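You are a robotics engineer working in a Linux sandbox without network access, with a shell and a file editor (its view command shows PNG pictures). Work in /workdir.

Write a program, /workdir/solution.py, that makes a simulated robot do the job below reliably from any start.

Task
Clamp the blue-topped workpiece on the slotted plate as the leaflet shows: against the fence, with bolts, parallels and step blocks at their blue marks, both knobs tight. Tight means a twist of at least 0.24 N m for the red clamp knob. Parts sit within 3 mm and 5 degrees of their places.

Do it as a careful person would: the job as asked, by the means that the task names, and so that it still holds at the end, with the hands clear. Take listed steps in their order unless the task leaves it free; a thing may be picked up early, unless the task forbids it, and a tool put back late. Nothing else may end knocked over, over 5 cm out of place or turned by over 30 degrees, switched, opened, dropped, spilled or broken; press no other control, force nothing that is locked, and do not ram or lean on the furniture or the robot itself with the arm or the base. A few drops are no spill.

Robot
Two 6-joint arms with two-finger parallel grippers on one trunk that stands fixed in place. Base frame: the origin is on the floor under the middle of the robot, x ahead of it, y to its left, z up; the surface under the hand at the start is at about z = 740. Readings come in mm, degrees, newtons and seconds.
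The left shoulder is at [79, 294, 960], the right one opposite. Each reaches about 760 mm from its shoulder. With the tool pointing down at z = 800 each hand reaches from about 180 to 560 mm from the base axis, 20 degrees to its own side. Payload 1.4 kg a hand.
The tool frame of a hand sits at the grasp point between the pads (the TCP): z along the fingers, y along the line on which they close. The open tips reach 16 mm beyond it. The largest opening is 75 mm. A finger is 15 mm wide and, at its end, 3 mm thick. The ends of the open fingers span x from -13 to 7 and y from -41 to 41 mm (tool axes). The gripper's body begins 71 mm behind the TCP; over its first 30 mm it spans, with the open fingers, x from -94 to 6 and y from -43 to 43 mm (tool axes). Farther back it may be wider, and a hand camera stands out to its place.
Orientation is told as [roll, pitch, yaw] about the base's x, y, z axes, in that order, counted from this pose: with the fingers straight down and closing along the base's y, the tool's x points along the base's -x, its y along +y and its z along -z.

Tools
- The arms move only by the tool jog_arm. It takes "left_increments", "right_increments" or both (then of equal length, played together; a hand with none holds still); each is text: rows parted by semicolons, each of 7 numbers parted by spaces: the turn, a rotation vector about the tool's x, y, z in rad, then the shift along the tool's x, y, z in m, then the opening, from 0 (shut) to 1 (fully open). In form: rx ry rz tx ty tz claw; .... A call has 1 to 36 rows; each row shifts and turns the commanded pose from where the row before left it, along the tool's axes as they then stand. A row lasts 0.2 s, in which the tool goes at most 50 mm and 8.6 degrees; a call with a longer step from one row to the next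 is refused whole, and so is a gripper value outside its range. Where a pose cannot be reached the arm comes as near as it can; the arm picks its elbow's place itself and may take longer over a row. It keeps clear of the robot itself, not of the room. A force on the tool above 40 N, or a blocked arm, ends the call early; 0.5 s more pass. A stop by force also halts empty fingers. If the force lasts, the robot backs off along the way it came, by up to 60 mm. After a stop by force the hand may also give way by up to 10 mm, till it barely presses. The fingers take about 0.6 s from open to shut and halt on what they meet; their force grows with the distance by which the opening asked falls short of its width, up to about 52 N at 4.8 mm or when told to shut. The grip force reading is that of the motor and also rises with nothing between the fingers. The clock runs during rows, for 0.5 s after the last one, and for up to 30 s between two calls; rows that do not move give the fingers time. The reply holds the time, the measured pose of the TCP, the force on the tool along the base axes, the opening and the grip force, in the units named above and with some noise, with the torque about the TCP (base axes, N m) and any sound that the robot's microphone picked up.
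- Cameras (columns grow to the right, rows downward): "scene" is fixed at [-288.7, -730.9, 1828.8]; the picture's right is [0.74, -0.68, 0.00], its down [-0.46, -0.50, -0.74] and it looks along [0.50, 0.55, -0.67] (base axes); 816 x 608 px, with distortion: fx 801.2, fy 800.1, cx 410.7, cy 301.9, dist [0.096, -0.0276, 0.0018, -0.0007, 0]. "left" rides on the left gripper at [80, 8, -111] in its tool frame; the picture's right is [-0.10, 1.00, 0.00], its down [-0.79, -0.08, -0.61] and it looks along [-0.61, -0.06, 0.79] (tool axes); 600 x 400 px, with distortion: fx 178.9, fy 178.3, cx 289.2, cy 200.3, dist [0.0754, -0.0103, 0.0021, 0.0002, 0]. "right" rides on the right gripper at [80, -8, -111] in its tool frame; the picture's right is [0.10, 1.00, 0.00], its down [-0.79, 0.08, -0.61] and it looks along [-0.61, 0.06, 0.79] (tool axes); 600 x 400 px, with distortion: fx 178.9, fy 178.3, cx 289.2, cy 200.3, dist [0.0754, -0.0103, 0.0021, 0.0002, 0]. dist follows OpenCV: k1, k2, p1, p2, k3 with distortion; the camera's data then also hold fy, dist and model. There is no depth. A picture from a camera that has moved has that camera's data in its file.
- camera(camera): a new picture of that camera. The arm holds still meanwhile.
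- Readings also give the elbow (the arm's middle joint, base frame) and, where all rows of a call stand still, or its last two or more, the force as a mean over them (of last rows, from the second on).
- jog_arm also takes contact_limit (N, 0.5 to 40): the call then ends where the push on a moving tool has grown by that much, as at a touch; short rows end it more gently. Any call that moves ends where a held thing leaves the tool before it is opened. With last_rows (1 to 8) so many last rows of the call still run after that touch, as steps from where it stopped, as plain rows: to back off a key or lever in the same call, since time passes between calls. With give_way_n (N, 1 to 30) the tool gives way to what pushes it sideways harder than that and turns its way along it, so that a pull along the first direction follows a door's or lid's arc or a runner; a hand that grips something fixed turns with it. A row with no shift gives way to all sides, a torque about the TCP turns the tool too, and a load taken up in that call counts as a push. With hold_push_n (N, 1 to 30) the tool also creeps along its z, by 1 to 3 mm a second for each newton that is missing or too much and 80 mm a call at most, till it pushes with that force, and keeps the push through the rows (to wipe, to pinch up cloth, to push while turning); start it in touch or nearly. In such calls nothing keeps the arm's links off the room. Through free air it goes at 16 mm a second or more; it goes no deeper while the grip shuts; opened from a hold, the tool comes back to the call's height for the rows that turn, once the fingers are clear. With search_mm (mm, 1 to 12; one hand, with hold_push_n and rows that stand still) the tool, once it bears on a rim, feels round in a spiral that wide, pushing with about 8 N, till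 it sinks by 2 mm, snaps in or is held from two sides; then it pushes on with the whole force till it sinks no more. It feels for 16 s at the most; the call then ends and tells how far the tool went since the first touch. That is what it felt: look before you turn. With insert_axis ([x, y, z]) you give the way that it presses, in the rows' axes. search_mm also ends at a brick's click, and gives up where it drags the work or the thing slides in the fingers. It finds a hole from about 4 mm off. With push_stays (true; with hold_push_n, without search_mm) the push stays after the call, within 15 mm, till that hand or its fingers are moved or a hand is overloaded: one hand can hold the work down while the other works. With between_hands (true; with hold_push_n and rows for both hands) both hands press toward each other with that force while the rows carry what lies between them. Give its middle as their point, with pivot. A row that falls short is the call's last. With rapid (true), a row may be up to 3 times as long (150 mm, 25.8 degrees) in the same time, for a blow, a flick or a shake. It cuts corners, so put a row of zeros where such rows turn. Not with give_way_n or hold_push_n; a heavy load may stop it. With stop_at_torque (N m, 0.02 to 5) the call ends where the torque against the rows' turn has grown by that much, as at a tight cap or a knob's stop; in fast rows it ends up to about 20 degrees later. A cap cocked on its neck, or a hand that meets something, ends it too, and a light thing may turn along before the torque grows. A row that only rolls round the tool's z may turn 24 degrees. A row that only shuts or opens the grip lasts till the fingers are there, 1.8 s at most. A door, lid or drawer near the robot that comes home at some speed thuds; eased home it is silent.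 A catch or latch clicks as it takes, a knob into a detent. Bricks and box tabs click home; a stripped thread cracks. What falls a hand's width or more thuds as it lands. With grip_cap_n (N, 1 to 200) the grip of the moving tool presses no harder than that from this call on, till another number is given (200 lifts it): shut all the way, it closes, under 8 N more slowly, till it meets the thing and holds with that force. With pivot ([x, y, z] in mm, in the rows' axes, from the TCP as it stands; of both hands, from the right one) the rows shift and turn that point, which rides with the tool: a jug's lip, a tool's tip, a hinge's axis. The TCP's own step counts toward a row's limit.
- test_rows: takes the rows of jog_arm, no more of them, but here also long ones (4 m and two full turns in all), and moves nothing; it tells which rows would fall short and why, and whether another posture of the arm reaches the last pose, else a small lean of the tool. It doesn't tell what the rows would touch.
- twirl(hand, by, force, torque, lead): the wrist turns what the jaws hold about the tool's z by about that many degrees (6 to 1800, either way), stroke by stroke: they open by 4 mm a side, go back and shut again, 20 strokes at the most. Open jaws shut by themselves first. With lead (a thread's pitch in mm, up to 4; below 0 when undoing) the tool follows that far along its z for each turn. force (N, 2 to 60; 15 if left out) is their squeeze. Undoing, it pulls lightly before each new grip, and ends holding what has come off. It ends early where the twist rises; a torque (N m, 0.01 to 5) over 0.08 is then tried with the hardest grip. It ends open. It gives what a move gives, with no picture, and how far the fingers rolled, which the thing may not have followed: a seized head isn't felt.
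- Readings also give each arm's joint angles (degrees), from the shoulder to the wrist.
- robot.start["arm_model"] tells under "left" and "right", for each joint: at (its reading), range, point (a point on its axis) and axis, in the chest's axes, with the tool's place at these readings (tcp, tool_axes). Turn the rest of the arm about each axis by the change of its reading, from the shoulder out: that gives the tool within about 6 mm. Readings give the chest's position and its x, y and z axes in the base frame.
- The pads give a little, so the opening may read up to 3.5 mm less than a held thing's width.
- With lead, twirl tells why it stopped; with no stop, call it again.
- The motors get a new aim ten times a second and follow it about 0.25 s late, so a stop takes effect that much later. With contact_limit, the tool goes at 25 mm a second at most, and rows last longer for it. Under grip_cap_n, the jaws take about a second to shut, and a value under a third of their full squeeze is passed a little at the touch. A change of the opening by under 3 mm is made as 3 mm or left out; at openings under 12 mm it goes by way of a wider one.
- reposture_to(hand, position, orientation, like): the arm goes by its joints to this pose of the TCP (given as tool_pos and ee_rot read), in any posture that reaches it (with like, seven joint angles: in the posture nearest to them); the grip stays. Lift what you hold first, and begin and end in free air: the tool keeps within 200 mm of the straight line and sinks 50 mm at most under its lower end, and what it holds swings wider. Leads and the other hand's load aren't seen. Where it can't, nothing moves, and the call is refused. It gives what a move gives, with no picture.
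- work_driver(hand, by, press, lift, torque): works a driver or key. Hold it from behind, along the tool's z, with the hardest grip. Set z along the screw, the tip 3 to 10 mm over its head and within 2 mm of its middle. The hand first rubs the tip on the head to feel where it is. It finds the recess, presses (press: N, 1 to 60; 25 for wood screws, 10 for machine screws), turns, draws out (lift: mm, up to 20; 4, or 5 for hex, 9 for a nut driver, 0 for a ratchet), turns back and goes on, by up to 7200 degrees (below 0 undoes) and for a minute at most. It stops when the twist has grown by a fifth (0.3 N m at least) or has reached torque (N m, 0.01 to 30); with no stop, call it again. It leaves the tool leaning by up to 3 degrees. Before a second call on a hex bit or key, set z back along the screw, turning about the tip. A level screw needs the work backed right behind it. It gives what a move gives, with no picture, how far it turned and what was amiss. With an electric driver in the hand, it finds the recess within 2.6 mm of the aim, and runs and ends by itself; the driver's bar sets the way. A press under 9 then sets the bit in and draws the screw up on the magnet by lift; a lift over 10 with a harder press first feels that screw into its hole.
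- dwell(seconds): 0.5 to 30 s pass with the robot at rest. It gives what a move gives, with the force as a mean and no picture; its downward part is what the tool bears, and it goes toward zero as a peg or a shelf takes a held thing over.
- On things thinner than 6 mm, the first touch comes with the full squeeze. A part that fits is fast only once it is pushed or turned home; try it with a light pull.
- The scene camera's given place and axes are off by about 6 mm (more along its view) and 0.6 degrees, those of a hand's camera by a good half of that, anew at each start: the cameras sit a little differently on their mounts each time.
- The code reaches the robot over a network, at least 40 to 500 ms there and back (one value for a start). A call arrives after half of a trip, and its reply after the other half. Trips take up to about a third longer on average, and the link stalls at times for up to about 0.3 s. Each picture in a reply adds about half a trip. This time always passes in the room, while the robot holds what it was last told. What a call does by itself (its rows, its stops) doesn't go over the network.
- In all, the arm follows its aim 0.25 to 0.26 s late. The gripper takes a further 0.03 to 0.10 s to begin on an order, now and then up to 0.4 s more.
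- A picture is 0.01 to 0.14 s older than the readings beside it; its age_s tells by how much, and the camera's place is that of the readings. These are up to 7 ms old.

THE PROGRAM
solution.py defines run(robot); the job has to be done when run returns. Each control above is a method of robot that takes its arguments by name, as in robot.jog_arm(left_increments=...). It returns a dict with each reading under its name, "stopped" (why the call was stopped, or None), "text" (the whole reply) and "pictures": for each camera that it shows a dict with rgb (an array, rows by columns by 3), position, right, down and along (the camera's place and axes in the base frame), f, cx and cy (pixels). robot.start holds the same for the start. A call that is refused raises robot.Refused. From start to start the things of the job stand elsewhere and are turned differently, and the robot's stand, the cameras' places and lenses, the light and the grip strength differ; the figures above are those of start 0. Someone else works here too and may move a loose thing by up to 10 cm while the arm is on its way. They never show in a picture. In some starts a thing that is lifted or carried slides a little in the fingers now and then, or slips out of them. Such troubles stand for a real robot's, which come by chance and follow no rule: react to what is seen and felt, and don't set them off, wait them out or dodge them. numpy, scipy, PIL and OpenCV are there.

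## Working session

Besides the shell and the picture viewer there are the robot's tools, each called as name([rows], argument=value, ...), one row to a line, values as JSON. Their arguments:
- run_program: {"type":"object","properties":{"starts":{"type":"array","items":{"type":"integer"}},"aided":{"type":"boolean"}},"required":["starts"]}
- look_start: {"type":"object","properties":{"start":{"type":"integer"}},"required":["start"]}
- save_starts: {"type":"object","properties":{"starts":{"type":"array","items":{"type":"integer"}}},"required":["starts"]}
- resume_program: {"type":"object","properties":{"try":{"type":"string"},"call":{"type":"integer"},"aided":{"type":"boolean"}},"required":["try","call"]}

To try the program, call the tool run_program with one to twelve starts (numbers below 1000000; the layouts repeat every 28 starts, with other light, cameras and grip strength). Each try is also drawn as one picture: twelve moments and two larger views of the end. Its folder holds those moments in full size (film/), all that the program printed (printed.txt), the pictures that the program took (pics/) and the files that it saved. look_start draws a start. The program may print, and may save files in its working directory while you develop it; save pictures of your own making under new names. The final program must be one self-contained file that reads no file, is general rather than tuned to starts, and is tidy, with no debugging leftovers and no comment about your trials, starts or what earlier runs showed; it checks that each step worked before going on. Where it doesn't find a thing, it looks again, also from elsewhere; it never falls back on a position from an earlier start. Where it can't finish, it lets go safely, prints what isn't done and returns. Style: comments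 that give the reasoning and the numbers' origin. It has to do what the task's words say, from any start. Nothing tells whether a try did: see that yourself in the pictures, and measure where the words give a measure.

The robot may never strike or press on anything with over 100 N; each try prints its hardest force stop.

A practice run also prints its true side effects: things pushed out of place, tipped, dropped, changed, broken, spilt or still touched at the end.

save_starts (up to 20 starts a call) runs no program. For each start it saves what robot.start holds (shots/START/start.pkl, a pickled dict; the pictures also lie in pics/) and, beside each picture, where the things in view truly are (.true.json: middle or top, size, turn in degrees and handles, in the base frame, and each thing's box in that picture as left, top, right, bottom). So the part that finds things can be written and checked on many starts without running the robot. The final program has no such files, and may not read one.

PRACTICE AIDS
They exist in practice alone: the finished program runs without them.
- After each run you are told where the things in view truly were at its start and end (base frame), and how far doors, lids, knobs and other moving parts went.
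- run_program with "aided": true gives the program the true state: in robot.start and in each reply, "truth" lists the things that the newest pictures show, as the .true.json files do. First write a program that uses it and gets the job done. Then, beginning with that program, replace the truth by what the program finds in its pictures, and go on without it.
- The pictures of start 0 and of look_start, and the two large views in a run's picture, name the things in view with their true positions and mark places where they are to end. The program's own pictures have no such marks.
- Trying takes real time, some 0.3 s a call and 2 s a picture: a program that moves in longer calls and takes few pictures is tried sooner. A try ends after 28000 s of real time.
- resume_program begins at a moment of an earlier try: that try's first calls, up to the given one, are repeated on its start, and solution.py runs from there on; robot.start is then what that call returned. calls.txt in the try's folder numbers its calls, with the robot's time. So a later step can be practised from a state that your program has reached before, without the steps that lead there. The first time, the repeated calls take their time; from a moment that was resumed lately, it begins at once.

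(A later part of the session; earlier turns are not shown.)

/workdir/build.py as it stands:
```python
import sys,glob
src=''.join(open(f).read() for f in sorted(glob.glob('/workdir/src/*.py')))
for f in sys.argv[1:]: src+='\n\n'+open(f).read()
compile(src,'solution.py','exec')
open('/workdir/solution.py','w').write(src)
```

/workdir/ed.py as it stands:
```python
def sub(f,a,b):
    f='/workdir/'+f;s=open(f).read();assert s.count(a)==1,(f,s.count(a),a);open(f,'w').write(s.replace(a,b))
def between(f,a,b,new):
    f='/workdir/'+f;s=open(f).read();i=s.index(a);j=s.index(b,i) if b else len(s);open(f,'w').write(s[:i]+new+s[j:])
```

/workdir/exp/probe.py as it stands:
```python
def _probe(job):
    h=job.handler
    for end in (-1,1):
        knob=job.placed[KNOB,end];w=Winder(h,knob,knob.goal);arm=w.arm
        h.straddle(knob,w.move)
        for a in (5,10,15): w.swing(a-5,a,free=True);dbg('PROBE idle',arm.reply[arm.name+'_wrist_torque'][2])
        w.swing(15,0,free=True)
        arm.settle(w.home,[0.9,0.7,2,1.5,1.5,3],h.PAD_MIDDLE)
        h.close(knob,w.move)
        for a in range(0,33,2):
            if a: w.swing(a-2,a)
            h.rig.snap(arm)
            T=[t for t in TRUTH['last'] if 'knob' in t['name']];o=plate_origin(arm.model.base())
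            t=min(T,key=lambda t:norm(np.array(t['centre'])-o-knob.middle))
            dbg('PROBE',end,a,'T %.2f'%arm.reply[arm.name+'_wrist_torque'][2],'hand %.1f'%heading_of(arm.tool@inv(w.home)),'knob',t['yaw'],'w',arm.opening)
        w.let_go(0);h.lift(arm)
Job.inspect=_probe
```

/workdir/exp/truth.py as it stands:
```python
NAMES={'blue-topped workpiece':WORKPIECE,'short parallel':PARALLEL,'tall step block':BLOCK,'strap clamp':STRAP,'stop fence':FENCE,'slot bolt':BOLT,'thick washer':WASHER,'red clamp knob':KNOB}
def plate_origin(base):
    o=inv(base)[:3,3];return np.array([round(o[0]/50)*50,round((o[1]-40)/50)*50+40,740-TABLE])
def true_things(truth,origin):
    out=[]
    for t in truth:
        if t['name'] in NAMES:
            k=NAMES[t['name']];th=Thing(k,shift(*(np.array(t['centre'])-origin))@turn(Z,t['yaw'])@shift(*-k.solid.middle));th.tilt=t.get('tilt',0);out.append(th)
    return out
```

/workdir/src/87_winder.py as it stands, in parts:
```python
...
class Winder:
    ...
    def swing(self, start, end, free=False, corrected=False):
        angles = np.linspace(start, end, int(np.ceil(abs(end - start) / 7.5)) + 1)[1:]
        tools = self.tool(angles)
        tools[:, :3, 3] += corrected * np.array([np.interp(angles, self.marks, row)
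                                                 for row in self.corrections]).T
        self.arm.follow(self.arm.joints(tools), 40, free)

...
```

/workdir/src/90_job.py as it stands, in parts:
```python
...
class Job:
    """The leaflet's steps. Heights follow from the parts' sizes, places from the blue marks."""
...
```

resume_program(try="044_start121", call=1609, aided=true)

```text
start 121: the program ran to its end; ended at 2422 s after 9 calls; force stops 0; side effects: none; picture: runs/045_start121/film.png
truly, at the start (base frame, mm): stop fence middle [572.0, -158.0, 763.0], turned -94.0 degrees; blue-topped workpiece middle [356.0, 236.0, 750.0], turned 45.0 degrees; slot bolt middle [627.0, -173.0, 787.0], turned -86.0 degrees; short parallel middle [368.0, 141.0, 748.0], turned -33.0 degrees; tall step block middle [637.0, 155.0, 762.0], turned 150.0 degrees; strap clamp middle [532.0, 274.0, 745.0], turned -86.0 degrees; thick washer middle [477.0, -183.0, 759.0], turned -86.0 degrees; slot bolt middle [632.0, -241.0, 787.0], turned -86.0 degrees; short parallel middle [451.0, 246.0, 748.0], turned -83.0 degrees; tall step block middle [760.0, 321.0, 762.0], turned 55.0 degrees; strap clamp middle [612.0, 255.0, 745.0], turned 137.0 degrees; thick washer middle [482.0, -251.0, 759.0], turned -86.0 degrees; red clamp knob middle [351.0, -57.0, 750.0], turned -36.0 degrees; red clamp knob middle [327.0, -211.0, 750.0], turned 135.0 degrees; short gib strip middle [373.0, -486.0, 751.0], turned 0.0 degrees; long gib strip middle [423.0, -498.0, 751.0], turned 0.0 degrees
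truly, at the end (base frame, mm): stop fence middle [532.0, 40.0, 779.0], turned -90.0 degrees; blue-topped workpiece middle [500.0, 39.0, 796.0], turned -90.0 degrees; slot bolt middle [500.0, 85.0, 796.0], turned -95.0 degrees; short parallel middle [488.0, 20.0, 778.0], turned -90.0 degrees; tall step block middle [500.0, -38.0, 792.0], turned -90.0 degrees; strap clamp middle [500.0, -14.0, 811.0], turned -90.0 degrees; thick washer middle [500.0, -2.0, 818.0], turned 125.0 degrees; slot bolt middle [500.0, -2.0, 795.0], turned -94.0 degrees; short parallel middle [488.0, 60.0, 778.0], turned -90.0 degrees; tall step block middle [501.0, 118.0, 792.0], turned 90.0 degrees; strap clamp middle [500.0, 94.0, 811.0], turned 89.0 degrees; thick washer middle [500.0, 84.0, 818.0], turned -28.0 degrees; red clamp knob middle [593.0, -70.0, 756.0], turned -104.0 degrees; red clamp knob middle [500.0, 84.0, 830.0], turned 64.0 degrees; short gib strip middle [373.0, -486.0, 751.0], turned 0.0 degrees; long gib strip middle [423.0, -498.0, 751.0], turned 0.0 degrees
Stopping: a knob is not where it was expected.
The workpiece is clamped.
```

```bash
cd /workdir; grep -E "PROBE|PRINT|Trace" runs/045_start121/dbg.txt
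```

```text
PRINT Stopping: a knob is not where it was expected. t=2411
PRINT The workpiece is clamped. t=2422
```

```bash
cd /workdir && export OMP_NUM_THREADS=1; python - <<'E'
from ed import *
sub('exp/probe.py','for a in range(0,33,2):\n            if a: w.swing(a-2,a)','for a in np.arange(0,15.1,1.5):\n            if a: w.swing(a-1.5,a)')
sub('exp/probe.py','Job.inspect=_probe','_ins=Job.inspect\nJob.inspect=lambda job:(_ins(job),_probe(job))')
E
python build.py exp/truth.py exp/log.py exp/probe.py
```

```text
(no output)
```

run_program(starts=[149,110,159,158,165,143,163,164,160,156,146,152], aided=true)

```text
start 149: the program ran to its end; ended at 2906 s after 1912 calls; force stops 0; side effects: none; picture: runs/046_start149/film.png
truly, at the start (base frame, mm): stop fence middle [571.0, -158.0, 763.0], turned -94.0 degrees; blue-topped workpiece middle [356.0, 235.0, 750.0], turned 45.0 degrees; slot bolt middle [627.0, -174.0, 787.0], turned -86.0 degrees; short parallel middle [368.0, 141.0, 748.0], turned -33.0 degrees; tall step block middle [637.0, 155.0, 762.0], turned 150.0 degrees; strap clamp middle [532.0, 274.0, 745.0], turned -86.0 degrees; thick washer middle [477.0, -184.0, 759.0], turned -86.0 degrees; slot bolt middle [632.0, -241.0, 787.0], turned -86.0 degrees; short parallel middle [451.0, 246.0, 748.0], turned -83.0 degrees; tall step block middle [760.0, 320.0, 762.0], turned 55.0 degrees; strap clamp middle [612.0, 254.0, 745.0], turned 137.0 degrees; thick washer middle [482.0, -251.0, 759.0], turned -86.0 degrees; red clamp knob middle [351.0, -57.0, 750.0], turned -36.0 degrees; red clamp knob middle [326.0, -211.0, 750.0], turned 135.0 degrees; short gib strip middle [373.0, -486.0, 751.0], turned 0.0 degrees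; long gib strip middle [423.0, -498.0, 751.0], turned 0.0 degrees
truly, at the end (base frame, mm): stop fence middle [532.0, 40.0, 779.0], turned -91.0 degrees; blue-topped workpiece middle [500.0, 39.0, 796.0], turned -90.0 degrees; slot bolt middle [500.0, 85.0, 796.0], turned -96.0 degrees; short parallel middle [487.0, 20.0, 778.0], turned -90.0 degrees; tall step block middle [499.0, -38.0, 792.0], turned -89.0 degrees; strap clamp middle [500.0, -14.0, 811.0], turned -90.0 degrees; thick washer middle [500.0, -3.0, 818.0], turned -31.0 degrees; slot bolt middle [500.0, -3.0, 796.0], turned -96.0 degrees; short parallel middle [488.0, 59.0, 778.0], turned -90.0 degrees; tall step block middle [500.0, 118.0, 792.0], turned -142.0 degrees; strap clamp middle [500.0, 94.0, 811.0], turned 89.0 degrees; thick washer middle [500.0, 84.0, 818.0], turned -27.0 degrees; red clamp knob middle [500.0, -2.0, 830.0], turned 4.0 degrees; red clamp knob middle [500.0, 84.0, 830.0], turned 87.0 degrees; short gib strip middle [373.0, -486.0, 751.0], turned 0.0 degrees; long gib strip middle [423.0, -498.0, 751.0], turned 0.0 degrees
The workpiece is clamped.

start 110: the program ran to its end; ended at 2627 s after 1605 calls; force stops 0; side effects: none; picture: runs/046_start110/film.png
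truly, at the start (base frame, mm): stop fence middle [536.0, -327.0, 759.0], turned 133.0 degrees; blue-topped workpiece middle [246.0, 261.0, 750.0], turned -112.0 degrees; slot bolt middle [454.0, -224.0, 787.0], turned -91.0 degrees; short parallel middle [218.0, 145.0, 748.0], turned -130.0 degrees; tall step block middle [477.0, 116.0, 762.0], turned -109.0 degrees; strap clamp middle [395.0, 243.0, 745.0], turned -90.0 degrees; thick washer middle [304.0, -221.0, 759.0], turned -91.0 degrees; slot bolt middle [452.0, -292.0, 787.0], turned -91.0 degrees; short parallel middle [315.0, 227.0, 748.0], turned -1.0 degrees; tall step block middle [500.0, 292.0, 762.0], turned -25.0 degrees; strap clamp middle [465.0, 193.0, 745.0], turned -86.0 degrees; thick washer middle [302.0, -289.0, 759.0], turned -91.0 degrees; red clamp knob middle [219.0, -153.0, 750.0], turned -18.0 degrees; clamping kit board middle [343.0, -256.0, 752.0], turned -91.0 degrees; bearing cap middle [375.0, -405.0, 746.0], turned 0.0 degrees; bearing cap middle [280.0, -405.0, 746.0], turned 0.0 degrees
truly, at the end (base frame, mm): stop fence middle [382.0, -10.0, 779.0], turned 90.0 degrees; blue-topped workpiece middle [350.0, -11.0, 796.0], turned 90.0 degrees; slot bolt middle [350.0, 32.0, 796.0], turned -96.0 degrees; short parallel middle [338.0, -31.0, 778.0], turned 90.0 degrees; tall step block middle [349.0, -90.0, 792.0], turned -90.0 degrees; strap clamp middle [350.0, 43.0, 811.0], turned 91.0 degrees; thick washer middle [350.0, -53.0, 818.0], turned 1.0 degrees; slot bolt middle [350.0, -52.0, 796.0], turned -96.0 degrees; short parallel middle [339.0, 9.0, 778.0], turned 90.0 degrees; tall step block middle [350.0, 69.0, 792.0], turned 91.0 degrees; strap clamp middle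 [350.0, -65.0, 811.0], turned -89.0 degrees; thick washer middle [351.0, 32.0, 818.0], turned 58.0 degrees; red clamp knob middle [350.0, -52.0, 830.0], turned 96.0 degrees; red clamp knob middle [350.0, 32.0, 830.0], turned 0.0 degrees; short gib strip middle [223.0, -536.0, 751.0], turned 0.0 degrees; long gib strip middle [273.0, -548.0, 751.0], turned 0.0 degrees
The workpiece is clamped.

start 159: the program ran to its end; ended at 2621 s after 1913 calls; force stops 0; side effects: none; picture: runs/046_start159/film.png
truly, at the start (base frame, mm): stop fence middle [492.0, -201.0, 751.0], turned 66.0 degrees; blue-topped workpiece middle [314.0, 171.0, 750.0], turned -21.0 degrees; slot bolt middle [583.0, -247.0, 787.0], turned -84.0 degrees; short parallel middle [396.0, 239.0, 748.0], turned 27.0 degrees; tall step block middle [607.0, 75.0, 762.0], turned -82.0 degrees; strap clamp middle [495.0, 254.0, 745.0], turned -92.0 degrees; thick washer middle [434.0, -263.0, 759.0], turned -84.0 degrees; slot bolt middle [590.0, -315.0, 787.0], turned -84.0 degrees; short parallel middle [319.0, 323.0, 748.0], turned 81.0 degrees; tall step block middle [717.0, 246.0, 762.0], turned 30.0 degrees; strap clamp middle [567.0, 234.0, 745.0], turned -101.0 degrees; thick washer middle [441.0, -330.0, 759.0], turned -84.0 degrees; red clamp knob middle [256.0, -270.0, 750.0], turned -158.0 degrees; red clamp knob middle [384.0, -302.0, 758.0], turned -168.0 degrees; clamping kit board middle [477.0, -292.0, 752.0], turned -84.0 degrees; bearing cap middle [380.0, -405.0, 746.0], turned 0.0 degrees
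truly, at the end (base frame, mm): stop fence middle [482.0, -10.0, 779.0], turned -90.0 degrees; blue-topped workpiece middle [450.0, -11.0, 796.0], turned -90.0 degrees; slot bolt middle [450.0, 34.0, 796.0], turned -95.0 degrees; short parallel middle [436.0, -30.0, 778.0], turned 90.0 degrees; tall step block middle [450.0, -88.0, 792.0], turned -90.0 degrees; strap clamp middle [450.0, -65.0, 811.0], turned -90.0 degrees; thick washer middle [449.0, -53.0, 818.0], turned -32.0 degrees; slot bolt middle [450.0, -53.0, 796.0], turned -95.0 degrees; short parallel middle [438.0, 10.0, 778.0], turned -90.0 degrees; tall step block middle [448.0, 68.0, 792.0], turned 90.0 degrees; strap clamp middle [450.0, 44.0, 811.0], turned 89.0 degrees; thick washer middle [450.0, 34.0, 818.0], turned 121.0 degrees; red clamp knob middle [450.0, 34.0, 830.0], turned -43.0 degrees; red clamp knob middle [450.0, -53.0, 830.0], turned -78.0 degrees; short gib strip middle [323.0, -536.0, 751.0], turned 0.0 degrees; long gib strip middle [373.0, -548.0, 751.0], turned 0.0 degrees
The workpiece is clamped.

start 158: the program ran to its end; ended at 2545 s after 1691 calls; force stops 0; side effects: none; picture: runs/046_start158/film.png
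truly, at the start (base frame, mm): stop fence middle [515.0, -393.0, 769.0], turned -91.0 degrees; blue-topped workpiece middle [316.0, 221.0, 750.0], turned -37.0 degrees; slot bolt middle [591.0, -360.0, 787.0], turned -91.0 degrees; short parallel middle [384.0, 103.0, 748.0], turned 28.0 degrees; tall step block middle [573.0, -9.0, 762.0], turned 156.0 degrees; strap clamp middle [464.0, 223.0, 745.0], turned -104.0 degrees; thick washer middle [441.0, -357.0, 759.0], turned -91.0 degrees; slot bolt middle [589.0, -428.0, 787.0], turned -91.0 degrees; short parallel middle [461.0, 142.0, 748.0], turned -128.0 degrees; tall step block middle [631.0, 195.0, 762.0], turned 28.0 degrees; strap clamp middle [533.0, 113.0, 745.0], turned -117.0 degrees; thick washer middle [439.0, -425.0, 759.0], turned -91.0 degrees; red clamp knob middle [313.0, -251.0, 750.0], turned 174.0 degrees; red clamp knob middle [319.0, -445.0, 753.0], turned -101.0 degrees; short gib strip middle [323.0, -636.0, 751.0], turned 0.0 degrees; red sealing washer middle [280.0, 565.0, 758.0], turned 0.0 degrees
truly, at the end (base frame, mm): stop fence middle [482.0, -110.0, 779.0], turned -90.0 degrees; blue-topped workpiece middle [450.0, -111.0, 796.0], turned -90.0 degrees; slot bolt middle [450.0, -67.0, 796.0], turned -97.0 degrees; short parallel middle [439.0, -130.0, 778.0], turned -90.0 degrees; tall step block middle [450.0, -189.0, 792.0], turned -90.0 degrees; strap clamp middle [450.0, -56.0, 811.0], turned 89.0 degrees; thick washer middle [450.0, -153.0, 818.0], turned 89.0 degrees; slot bolt middle [450.0, -153.0, 796.0], turned -96.0 degrees; short parallel middle [439.0, -91.0, 778.0], turned -90.0 degrees; tall step block middle [450.0, -32.0, 792.0], turned 90.0 degrees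; strap clamp middle [450.0, -164.0, 811.0], turned -89.0 degrees; thick washer middle [450.0, -66.0, 818.0], turned -58.0 degrees; red clamp knob middle [450.0, -153.0, 830.0], turned 138.0 degrees; red clamp knob middle [450.0, -67.0, 830.0], turned 39.0 degrees; float bowl middle [210.0, 565.0, 766.0], turned 0.0 degrees; red sealing washer middle [280.0, 565.0, 758.0], turned 0.0 degrees
The workpiece is clamped.

start 165: the program ran to its end; ended at 3073 s after 1915 calls; force stops 0; side effects: none; picture: runs/046_start165/film.png
truly, at the start (base frame, mm): stop fence middle [649.0, -379.0, 761.0], turned 136.0 degrees; blue-topped workpiece middle [386.0, 238.0, 750.0], turned 173.0 degrees; slot bolt middle [685.0, -319.0, 787.0], turned -88.0 degrees; short parallel middle [354.0, 42.0, 748.0], turned 159.0 degrees; tall step block middle [643.0, -61.0, 762.0], turned -21.0 degrees; strap clamp middle [522.0, 152.0, 745.0], turned -18.0 degrees; thick washer middle [535.0, -326.0, 759.0], turned -88.0 degrees; slot bolt middle [688.0, -387.0, 787.0], turned -88.0 degrees; short parallel middle [476.0, 239.0, 748.0], turned 176.0 degrees; tall step block middle [651.0, 169.0, 762.0], turned -34.0 degrees; strap clamp middle [582.0, 232.0, 745.0], turned -83.0 degrees; thick washer middle [538.0, -394.0, 759.0], turned -88.0 degrees; red clamp knob middle [382.0, -233.0, 750.0], turned -144.0 degrees; red clamp knob middle [391.0, -292.0, 750.0], turned 7.0 degrees; bearing cap middle [430.0, -455.0, 746.0], turned 0.0 degrees; bearing cap middle [525.0, -455.0, 746.0], turned 0.0 degrees
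truly, at the end (base frame, mm): stop fence middle [532.0, -60.0, 779.0], turned 89.0 degrees; blue-topped workpiece middle [500.0, -61.0, 796.0], turned 89.0 degrees; slot bolt middle [500.0, -18.0, 796.0], turned -97.0 degrees; short parallel middle [486.0, -80.0, 778.0], turned 90.0 degrees; tall step block middle [500.0, -138.0, 792.0], turned -90.0 degrees; strap clamp middle [500.0, -115.0, 811.0], turned -91.0 degrees; thick washer middle [499.0, -101.0, 818.0], turned 19.0 degrees; slot bolt middle [500.0, -102.0, 796.0], turned -96.0 degrees; short parallel middle [488.0, -40.0, 778.0], turned -90.0 degrees; tall step block middle [500.0, 18.0, 792.0], turned 90.0 degrees; strap clamp middle [501.0, -5.0, 811.0], turned 90.0 degrees; thick washer middle [500.0, -17.0, 818.0], turned -69.0 degrees; red clamp knob middle [500.0, -101.0, 830.0], turned 145.0 degrees; red clamp knob middle [500.0, -18.0, 830.0], turned -51.0 degrees; float bowl middle [260.0, 615.0, 766.0], turned 0.0 degrees; short gib strip middle [373.0, -586.0, 751.0], turned 0.0 degrees
The workpiece is clamped.

start 143: the program ran to its end; ended at 2452 s after 1640 calls; force stops 0; side effects: none; picture: runs/046_start143/film.png
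truly, at the start (base frame, mm): stop fence middle [531.0, -80.0, 759.0], turned 153.0 degrees; blue-topped workpiece middle [262.0, 272.0, 750.0], turned -30.0 degrees; slot bolt middle [517.0, -248.0, 787.0], turned -86.0 degrees; short parallel middle [275.0, 88.0, 748.0], turned -17.0 degrees; tall step block middle [497.0, 155.0, 762.0], turned 91.0 degrees; strap clamp middle [429.0, 250.0, 745.0], turned -95.0 degrees; thick washer middle [367.0, -257.0, 759.0], turned -86.0 degrees; slot bolt middle [521.0, -316.0, 787.0], turned -86.0 degrees; short parallel middle [353.0, 219.0, 748.0], turned -7.0 degrees; tall step block middle [645.0, 259.0, 762.0], turned -64.0 degrees; strap clamp middle [578.0, 231.0, 745.0], turned -60.0 degrees; thick washer middle [371.0, -325.0, 759.0], turned -86.0 degrees; red clamp knob middle [292.0, -193.0, 750.0], turned -67.0 degrees; red clamp knob middle [223.0, -346.0, 750.0], turned -57.0 degrees; clamping kit board middle [409.0, -289.0, 752.0], turned -86.0 degrees; bearing cap middle [330.0, -405.0, 746.0], turned 0.0 degrees
truly, at the end (base frame, mm): stop fence middle [432.0, -10.0, 779.0], turned -90.0 degrees; blue-topped workpiece middle [400.0, -11.0, 796.0], turned -90.0 degrees; slot bolt middle [400.0, 32.0, 796.0], turned -96.0 degrees; short parallel middle [388.0, -30.0, 778.0], turned -90.0 degrees; tall step block middle [401.0, -88.0, 792.0], turned -90.0 degrees; strap clamp middle [401.0, -65.0, 811.0], turned -90.0 degrees; thick washer middle [400.0, -54.0, 818.0], turned 2.0 degrees; slot bolt middle [400.0, -53.0, 796.0], turned -95.0 degrees; short parallel middle [388.0, 10.0, 778.0], turned 90.0 degrees; tall step block middle [400.0, 67.0, 792.0], turned 90.0 degrees; strap clamp middle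 [400.0, 44.0, 811.0], turned 91.0 degrees; thick washer middle [400.0, 32.0, 818.0], turned 47.0 degrees; red clamp knob middle [400.0, -53.0, 830.0], turned 130.0 degrees; red clamp knob middle [400.0, 32.0, 830.0], turned 87.0 degrees; short gib strip middle [273.0, -536.0, 751.0], turned 0.0 degrees; bearing cap middle [330.0, -405.0, 746.0], turned 0.0 degrees
The workpiece is clamped.

start 163: the program ran to its end; ended at 3877 s after 2650 calls; force stops 0; side effects: none; picture: runs/046_start163/film.png
truly, at the start (base frame, mm): stop fence middle [541.0, -319.0, 767.0], turned 58.0 degrees; blue-topped workpiece middle [371.0, 113.0, 750.0], turned -60.0 degrees; slot bolt middle [587.0, -322.0, 787.0], turned -92.0 degrees; short parallel middle [450.0, 141.0, 748.0], turned -174.0 degrees; tall step block middle [597.0, 48.0, 762.0], turned -109.0 degrees; strap clamp middle [502.0, 130.0, 745.0], turned -87.0 degrees; thick washer middle [437.0, -317.0, 759.0], turned -92.0 degrees; slot bolt middle [584.0, -390.0, 787.0], turned -92.0 degrees; short parallel middle [304.0, 174.0, 748.0], turned 12.0 degrees; tall step block middle [715.0, 158.0, 762.0], turned 72.0 degrees; strap clamp middle [570.0, 171.0, 745.0], turned -65.0 degrees; thick washer middle [434.0, -385.0, 759.0], turned -92.0 degrees; red clamp knob middle [288.0, -298.0, 750.0], turned 132.0 degrees; red clamp knob middle [300.0, -482.0, 750.0], turned -12.0 degrees; red sealing washer middle [280.0, 565.0, 758.0], turned 0.0 degrees; knurled bowl nut middle [335.0, 565.0, 755.0], turned 0.0 degrees
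truly, at the end (base frame, mm): stop fence middle [482.0, -110.0, 779.0], turned -90.0 degrees; blue-topped workpiece middle [450.0, -111.0, 796.0], turned -90.0 degrees; slot bolt middle [450.0, -68.0, 796.0], turned -96.0 degrees; short parallel middle [438.0, -130.0, 778.0], turned -90.0 degrees; tall step block middle [451.0, -189.0, 792.0], turned -90.0 degrees; strap clamp middle [450.0, -165.0, 811.0], turned -90.0 degrees; thick washer middle [450.0, -152.0, 818.0], turned -93.0 degrees; slot bolt middle [450.0, -152.0, 796.0], turned -96.0 degrees; short parallel middle [439.0, -90.0, 778.0], turned -90.0 degrees; tall step block middle [451.0, -30.0, 792.0], turned 90.0 degrees; strap clamp middle [451.0, -55.0, 811.0], turned 90.0 degrees; thick washer middle [451.0, -68.0, 818.0], turned 66.0 degrees; red clamp knob middle [450.0, -152.0, 830.0], turned 133.0 degrees; red clamp knob middle [450.0, -68.0, 830.0], turned 144.0 degrees; float bowl middle [210.0, 565.0, 766.0], turned 0.0 degrees; knurled bowl nut middle [335.0, 565.0, 755.0], turned 0.0 degrees
The workpiece is clamped.

start 164: the program ran to its end; ended at 2448 s after 1631 calls; force stops 0; side effects: none; picture: runs/046_start164/film.png
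truly, at the start (base frame, mm): stop fence middle [422.0, -184.0, 759.0], turned 85.0 degrees; blue-topped workpiece middle [266.0, 270.0, 750.0], turned -119.0 degrees; slot bolt middle [477.0, -254.0, 787.0], turned -88.0 degrees; short parallel middle [315.0, 187.0, 748.0], turned -133.0 degrees; tall step block middle [494.0, 196.0, 762.0], turned -96.0 degrees; strap clamp middle [385.0, 322.0, 745.0], turned 57.0 degrees; thick washer middle [328.0, -261.0, 759.0], turned -88.0 degrees; slot bolt middle [480.0, -322.0, 787.0], turned -88.0 degrees; short parallel middle [468.0, 308.0, 748.0], turned -86.0 degrees; tall step block middle [646.0, 264.0, 762.0], turned 6.0 degrees; strap clamp middle [513.0, 259.0, 745.0], turned -163.0 degrees; thick washer middle [330.0, -328.0, 759.0], turned -88.0 degrees; red clamp knob middle [275.0, -185.0, 750.0], turned -51.0 degrees; red clamp knob middle [233.0, -349.0, 758.0], turned 156.0 degrees; clamping kit board middle [369.0, -293.0, 752.0], turned -88.0 degrees; bearing cap middle [330.0, -405.0, 746.0], turned 0.0 degrees
truly, at the end (base frame, mm): stop fence middle [432.0, -10.0, 779.0], turned 90.0 degrees; blue-topped workpiece middle [266.0, 270.0, 750.0], turned -119.0 degrees; slot bolt middle [399.0, 33.0, 795.0], turned -90.0 degrees; short parallel middle [388.0, -29.0, 778.0], turned -90.0 degrees; tall step block middle [494.0, 196.0, 762.0], turned -96.0 degrees; strap clamp middle [385.0, 322.0, 745.0], turned 57.0 degrees; thick washer middle [327.0, -260.0, 759.0], turned -87.0 degrees; slot bolt middle [400.0, -53.0, 795.0], turned -91.0 degrees; short parallel middle [390.0, 8.0, 778.0], turned -90.0 degrees; tall step block middle [646.0, 264.0, 762.0], turned 6.0 degrees; strap clamp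 middle [513.0, 259.0, 745.0], turned -163.0 degrees; thick washer middle [330.0, -328.0, 759.0], turned -87.0 degrees; red clamp knob middle [275.0, -185.0, 750.0], turned -51.0 degrees; red clamp knob middle [233.0, -349.0, 758.0], turned 156.0 degrees; short gib strip middle [273.0, -536.0, 751.0], turned 0.0 degrees; long gib strip middle [323.0, -548.0, 751.0], turned 0.0 degrees
Stopping: a parallel could not be put in its place.
Not done: parallel not placed, workpiece not placed, step block not placed, step block not placed, strap not placed, strap not placed, washer not placed, washer not placed, knob not placed, knob not placed.

start 160: the program ran to its end; ended at 2501 s after 1578 calls; force stops 0; side effects: none; picture: runs/046_start160/film.png
truly, at the start (base frame, mm): stop fence middle [406.0, -446.0, 759.0], turned -12.0 degrees; blue-topped workpiece middle [204.0, 15.0, 750.0], turned 166.0 degrees; slot bolt middle [478.0, -322.0, 787.0], turned -89.0 degrees; short parallel middle [285.0, 124.0, 748.0], turned 140.0 degrees; tall step block middle [473.0, -20.0, 762.0], turned -17.0 degrees; strap clamp middle [389.0, 182.0, 745.0], turned -92.0 degrees; thick washer middle [328.0, -326.0, 759.0], turned -89.0 degrees; slot bolt middle [479.0, -390.0, 787.0], turned -89.0 degrees; short parallel middle [406.0, 124.0, 748.0], turned 93.0 degrees; tall step block middle [557.0, 181.0, 762.0], turned -92.0 degrees; strap clamp middle [500.0, 87.0, 745.0], turned -79.0 degrees; thick washer middle [329.0, -394.0, 759.0], turned -89.0 degrees; red clamp knob middle [251.0, -379.0, 758.0], turned 138.0 degrees; red clamp knob middle [277.0, -479.0, 752.0], turned -94.0 degrees; clamping kit board middle [368.0, -359.0, 752.0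], turned -89.0 degrees; knurled bowl nut middle [235.0, 565.0, 755.0], turned 0.0 degrees
truly, at the end (base frame, mm): stop fence middle [382.0, -110.0, 779.0], turned 90.0 degrees; blue-topped workpiece middle [350.0, -111.0, 796.0], turned -90.0 degrees; slot bolt middle [350.0, -67.0, 796.0], turned -97.0 degrees; short parallel middle [338.0, -131.0, 778.0], turned -90.0 degrees; tall step block middle [350.0, -189.0, 792.0], turned -90.0 degrees; strap clamp middle [350.0, -55.0, 811.0], turned 89.0 degrees; thick washer middle [350.0, -152.0, 818.0], turned -13.0 degrees; slot bolt middle [350.0, -151.0, 796.0], turned -96.0 degrees; short parallel middle [337.0, -90.0, 778.0], turned 90.0 degrees; tall step block middle [350.0, -31.0, 792.0], turned 90.0 degrees; strap clamp middle [350.0, -167.0, 811.0], turned -89.0 degrees; thick washer middle [350.0, -67.0, 818.0], turned -8.0 degrees; red clamp knob middle [350.0, -151.0, 830.0], turned 122.0 degrees; red clamp knob middle [350.0, -67.0, 830.0], turned -132.0 degrees; bearing cap middle [251.0, -495.0, 746.0], turned -12.0 degrees; knurled bowl nut middle [235.0, 565.0, 755.0], turned 0.0 degrees
The workpiece is clamped.

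start 156: the program ran to its end; ended at 2813 s after 1896 calls; force stops 0; side effects: none; picture: runs/046_start156/film.png
truly, at the start (base frame, mm): stop fence middle [524.0, -359.0, 759.0], turned 150.0 degrees; blue-topped workpiece middle [347.0, 264.0, 750.0], turned -87.0 degrees; slot bolt middle [604.0, -225.0, 787.0], turned -95.0 degrees; short parallel middle [388.0, 133.0, 748.0], turned -66.0 degrees; tall step block middle [617.0, 113.0, 762.0], turned 107.0 degrees; strap clamp middle [542.0, 223.0, 745.0], turned -90.0 degrees; thick washer middle [455.0, -211.0, 759.0], turned -95.0 degrees; slot bolt middle [599.0, -292.0, 787.0], turned -95.0 degrees; short parallel middle [454.0, 231.0, 748.0], turned -92.0 degrees; tall step block middle [711.0, 261.0, 762.0], turned 53.0 degrees; strap clamp middle [603.0, 226.0, 745.0], turned -88.0 degrees; thick washer middle [449.0, -279.0, 759.0], turned -95.0 degrees; red clamp knob middle [409.0, -225.0, 758.0], turned 113.0 degrees; red clamp knob middle [349.0, -413.0, 752.0], turned -19.0 degrees; float bowl middle [260.0, 665.0, 766.0], turned 0.0 degrees; red sealing washer middle [330.0, 665.0, 758.0], turned 0.0 degrees
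truly, at the end (base frame, mm): stop fence middle [532.0, -10.0, 779.0], turned 90.0 degrees; blue-topped workpiece middle [500.0, -11.0, 796.0], turned -90.0 degrees; slot bolt middle [500.0, 33.0, 796.0], turned -96.0 degrees; short parallel middle [488.0, -29.0, 778.0], turned -90.0 degrees; tall step block middle [499.0, -90.0, 792.0], turned -90.0 degrees; strap clamp middle [500.0, -63.0, 811.0], turned -90.0 degrees; thick washer middle [499.0, -53.0, 818.0], turned -111.0 degrees; slot bolt middle [500.0, -53.0, 796.0], turned -96.0 degrees; short parallel middle [488.0, 11.0, 778.0], turned -90.0 degrees; tall step block middle [499.0, 69.0, 792.0], turned 90.0 degrees; strap clamp middle [500.0, 45.0, 811.0], turned 90.0 degrees; thick washer middle [500.0, 34.0, 818.0], turned -49.0 degrees; red clamp knob middle [500.0, -53.0, 830.0], turned -38.0 degrees; red clamp knob middle [500.0, 33.0, 830.0], turned 39.0 degrees; short gib strip middle [373.0, -536.0, 751.0], turned 0.0 degrees; bearing cap middle [379.0, -439.0, 746.0], turned -33.0 degrees
The workpiece is clamped.

start 146: the program ran to its end; ended at 3130 s after 1886 calls; force stops 0; side effects: none; picture: runs/046_start146/film.png
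truly, at the start (base frame, mm): stop fence middle [509.0, -311.0, 767.0], turned -96.0 degrees; blue-topped workpiece middle [369.0, 172.0, 750.0], turned 22.0 degrees; slot bolt middle [618.0, -311.0, 787.0], turned -91.0 degrees; short parallel middle [450.0, 150.0, 748.0], turned -137.0 degrees; tall step block middle [641.0, 75.0, 762.0], turned 173.0 degrees; strap clamp middle [546.0, 270.0, 745.0], turned 89.0 degrees; thick washer middle [468.0, -308.0, 759.0], turned -91.0 degrees; slot bolt middle [617.0, -379.0, 787.0], turned -91.0 degrees; short parallel middle [584.0, 190.0, 748.0], turned -93.0 degrees; tall step block middle [733.0, 207.0, 762.0], turned 105.0 degrees; strap clamp middle [671.0, 172.0, 745.0], turned -113.0 degrees; thick washer middle [467.0, -376.0, 759.0], turned -91.0 degrees; red clamp knob middle [389.0, -242.0, 750.0], turned -172.0 degrees; red clamp knob middle [332.0, -334.0, 750.0], turned 177.0 degrees; float bowl middle [260.0, 615.0, 766.0], turned 0.0 degrees; red sealing washer middle [330.0, 615.0, 758.0], turned 0.0 degrees
truly, at the end (base frame, mm): stop fence middle [532.0, -60.0, 779.0], turned 90.0 degrees; blue-topped workpiece middle [500.0, -60.0, 796.0], turned 90.0 degrees; slot bolt middle [500.0, -17.0, 796.0], turned -97.0 degrees; short parallel middle [489.0, -81.0, 778.0], turned -90.0 degrees; tall step block middle [500.0, -139.0, 792.0], turned -90.0 degrees; strap clamp middle [500.0, -5.0, 811.0], turned 89.0 degrees; thick washer middle [500.0, -103.0, 818.0], turned -102.0 degrees; slot bolt middle [500.0, -103.0, 796.0], turned -95.0 degrees; short parallel middle [488.0, -40.0, 778.0], turned -90.0 degrees; tall step block middle [499.0, 18.0, 792.0], turned 90.0 degrees; strap clamp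 middle [500.0, -114.0, 811.0], turned -89.0 degrees; thick washer middle [500.0, -17.0, 818.0], turned -58.0 degrees; red clamp knob middle [500.0, -103.0, 830.0], turned 49.0 degrees; red clamp knob middle [500.0, -17.0, 830.0], turned -176.0 degrees; short gib strip middle [373.0, -586.0, 751.0], turned 0.0 degrees; bearing cap middle [430.0, -455.0, 746.0], turned 0.0 degrees
The workpiece is clamped.

start 152: the program ran to its end; ended at 2837 s after 1912 calls; force stops 0; side effects: none; picture: runs/046_start152/film.png
truly, at the start (base frame, mm): stop fence middle [568.0, -364.0, 755.0], turned -96.0 degrees; blue-topped workpiece middle [362.0, 228.0, 750.0], turned -158.0 degrees; slot bolt middle [610.0, -288.0, 787.0], turned -90.0 degrees; short parallel middle [398.0, 134.0, 748.0], turned 131.0 degrees; tall step block middle [623.0, -27.0, 762.0], turned 97.0 degrees; strap clamp middle [501.0, 152.0, 745.0], turned 168.0 degrees; thick washer middle [460.0, -288.0, 759.0], turned -90.0 degrees; slot bolt middle [610.0, -356.0, 787.0], turned -90.0 degrees; short parallel middle [621.0, 98.0, 748.0], turned -75.0 degrees; tall step block middle [674.0, 197.0, 762.0], turned 140.0 degrees; strap clamp middle [602.0, 207.0, 745.0], turned -94.0 degrees; thick washer middle [460.0, -356.0, 759.0], turned -90.0 degrees; red clamp knob middle [402.0, -221.0, 750.0], turned -112.0 degrees; red clamp knob middle [361.0, -462.0, 750.0], turned 50.0 degrees; float bowl middle [260.0, 615.0, 766.0], turned 0.0 degrees; red sealing washer middle [330.0, 615.0, 758.0], turned 0.0 degrees
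truly, at the end (base frame, mm): stop fence middle [532.0, -60.0, 779.0], turned -90.0 degrees; blue-topped workpiece middle [500.0, -62.0, 796.0], turned -90.0 degrees; slot bolt middle [500.0, -18.0, 796.0], turned -97.0 degrees; short parallel middle [489.0, -39.0, 778.0], turned 90.0 degrees; tall step block middle [501.0, -138.0, 792.0], turned -90.0 degrees; strap clamp middle [501.0, -115.0, 811.0], turned -91.0 degrees; thick washer middle [501.0, -103.0, 818.0], turned -111.0 degrees; slot bolt middle [500.0, -104.0, 796.0], turned -96.0 degrees; short parallel middle [488.0, -80.0, 778.0], turned -90.0 degrees; tall step block middle [499.0, 18.0, 792.0], turned 90.0 degrees; strap clamp middle [500.0, -6.0, 811.0], turned 90.0 degrees; thick washer middle [501.0, -19.0, 818.0], turned -109.0 degrees; red clamp knob middle [500.0, -103.0, 830.0], turned 86.0 degrees; red clamp knob middle [500.0, -19.0, 830.0], turned -90.0 degrees; float bowl middle [260.0, 615.0, 766.0], turned 0.0 degrees; red sealing washer middle [330.0, 615.0, 758.0], turned 0.0 degrees
The workpiece is clamped.
```

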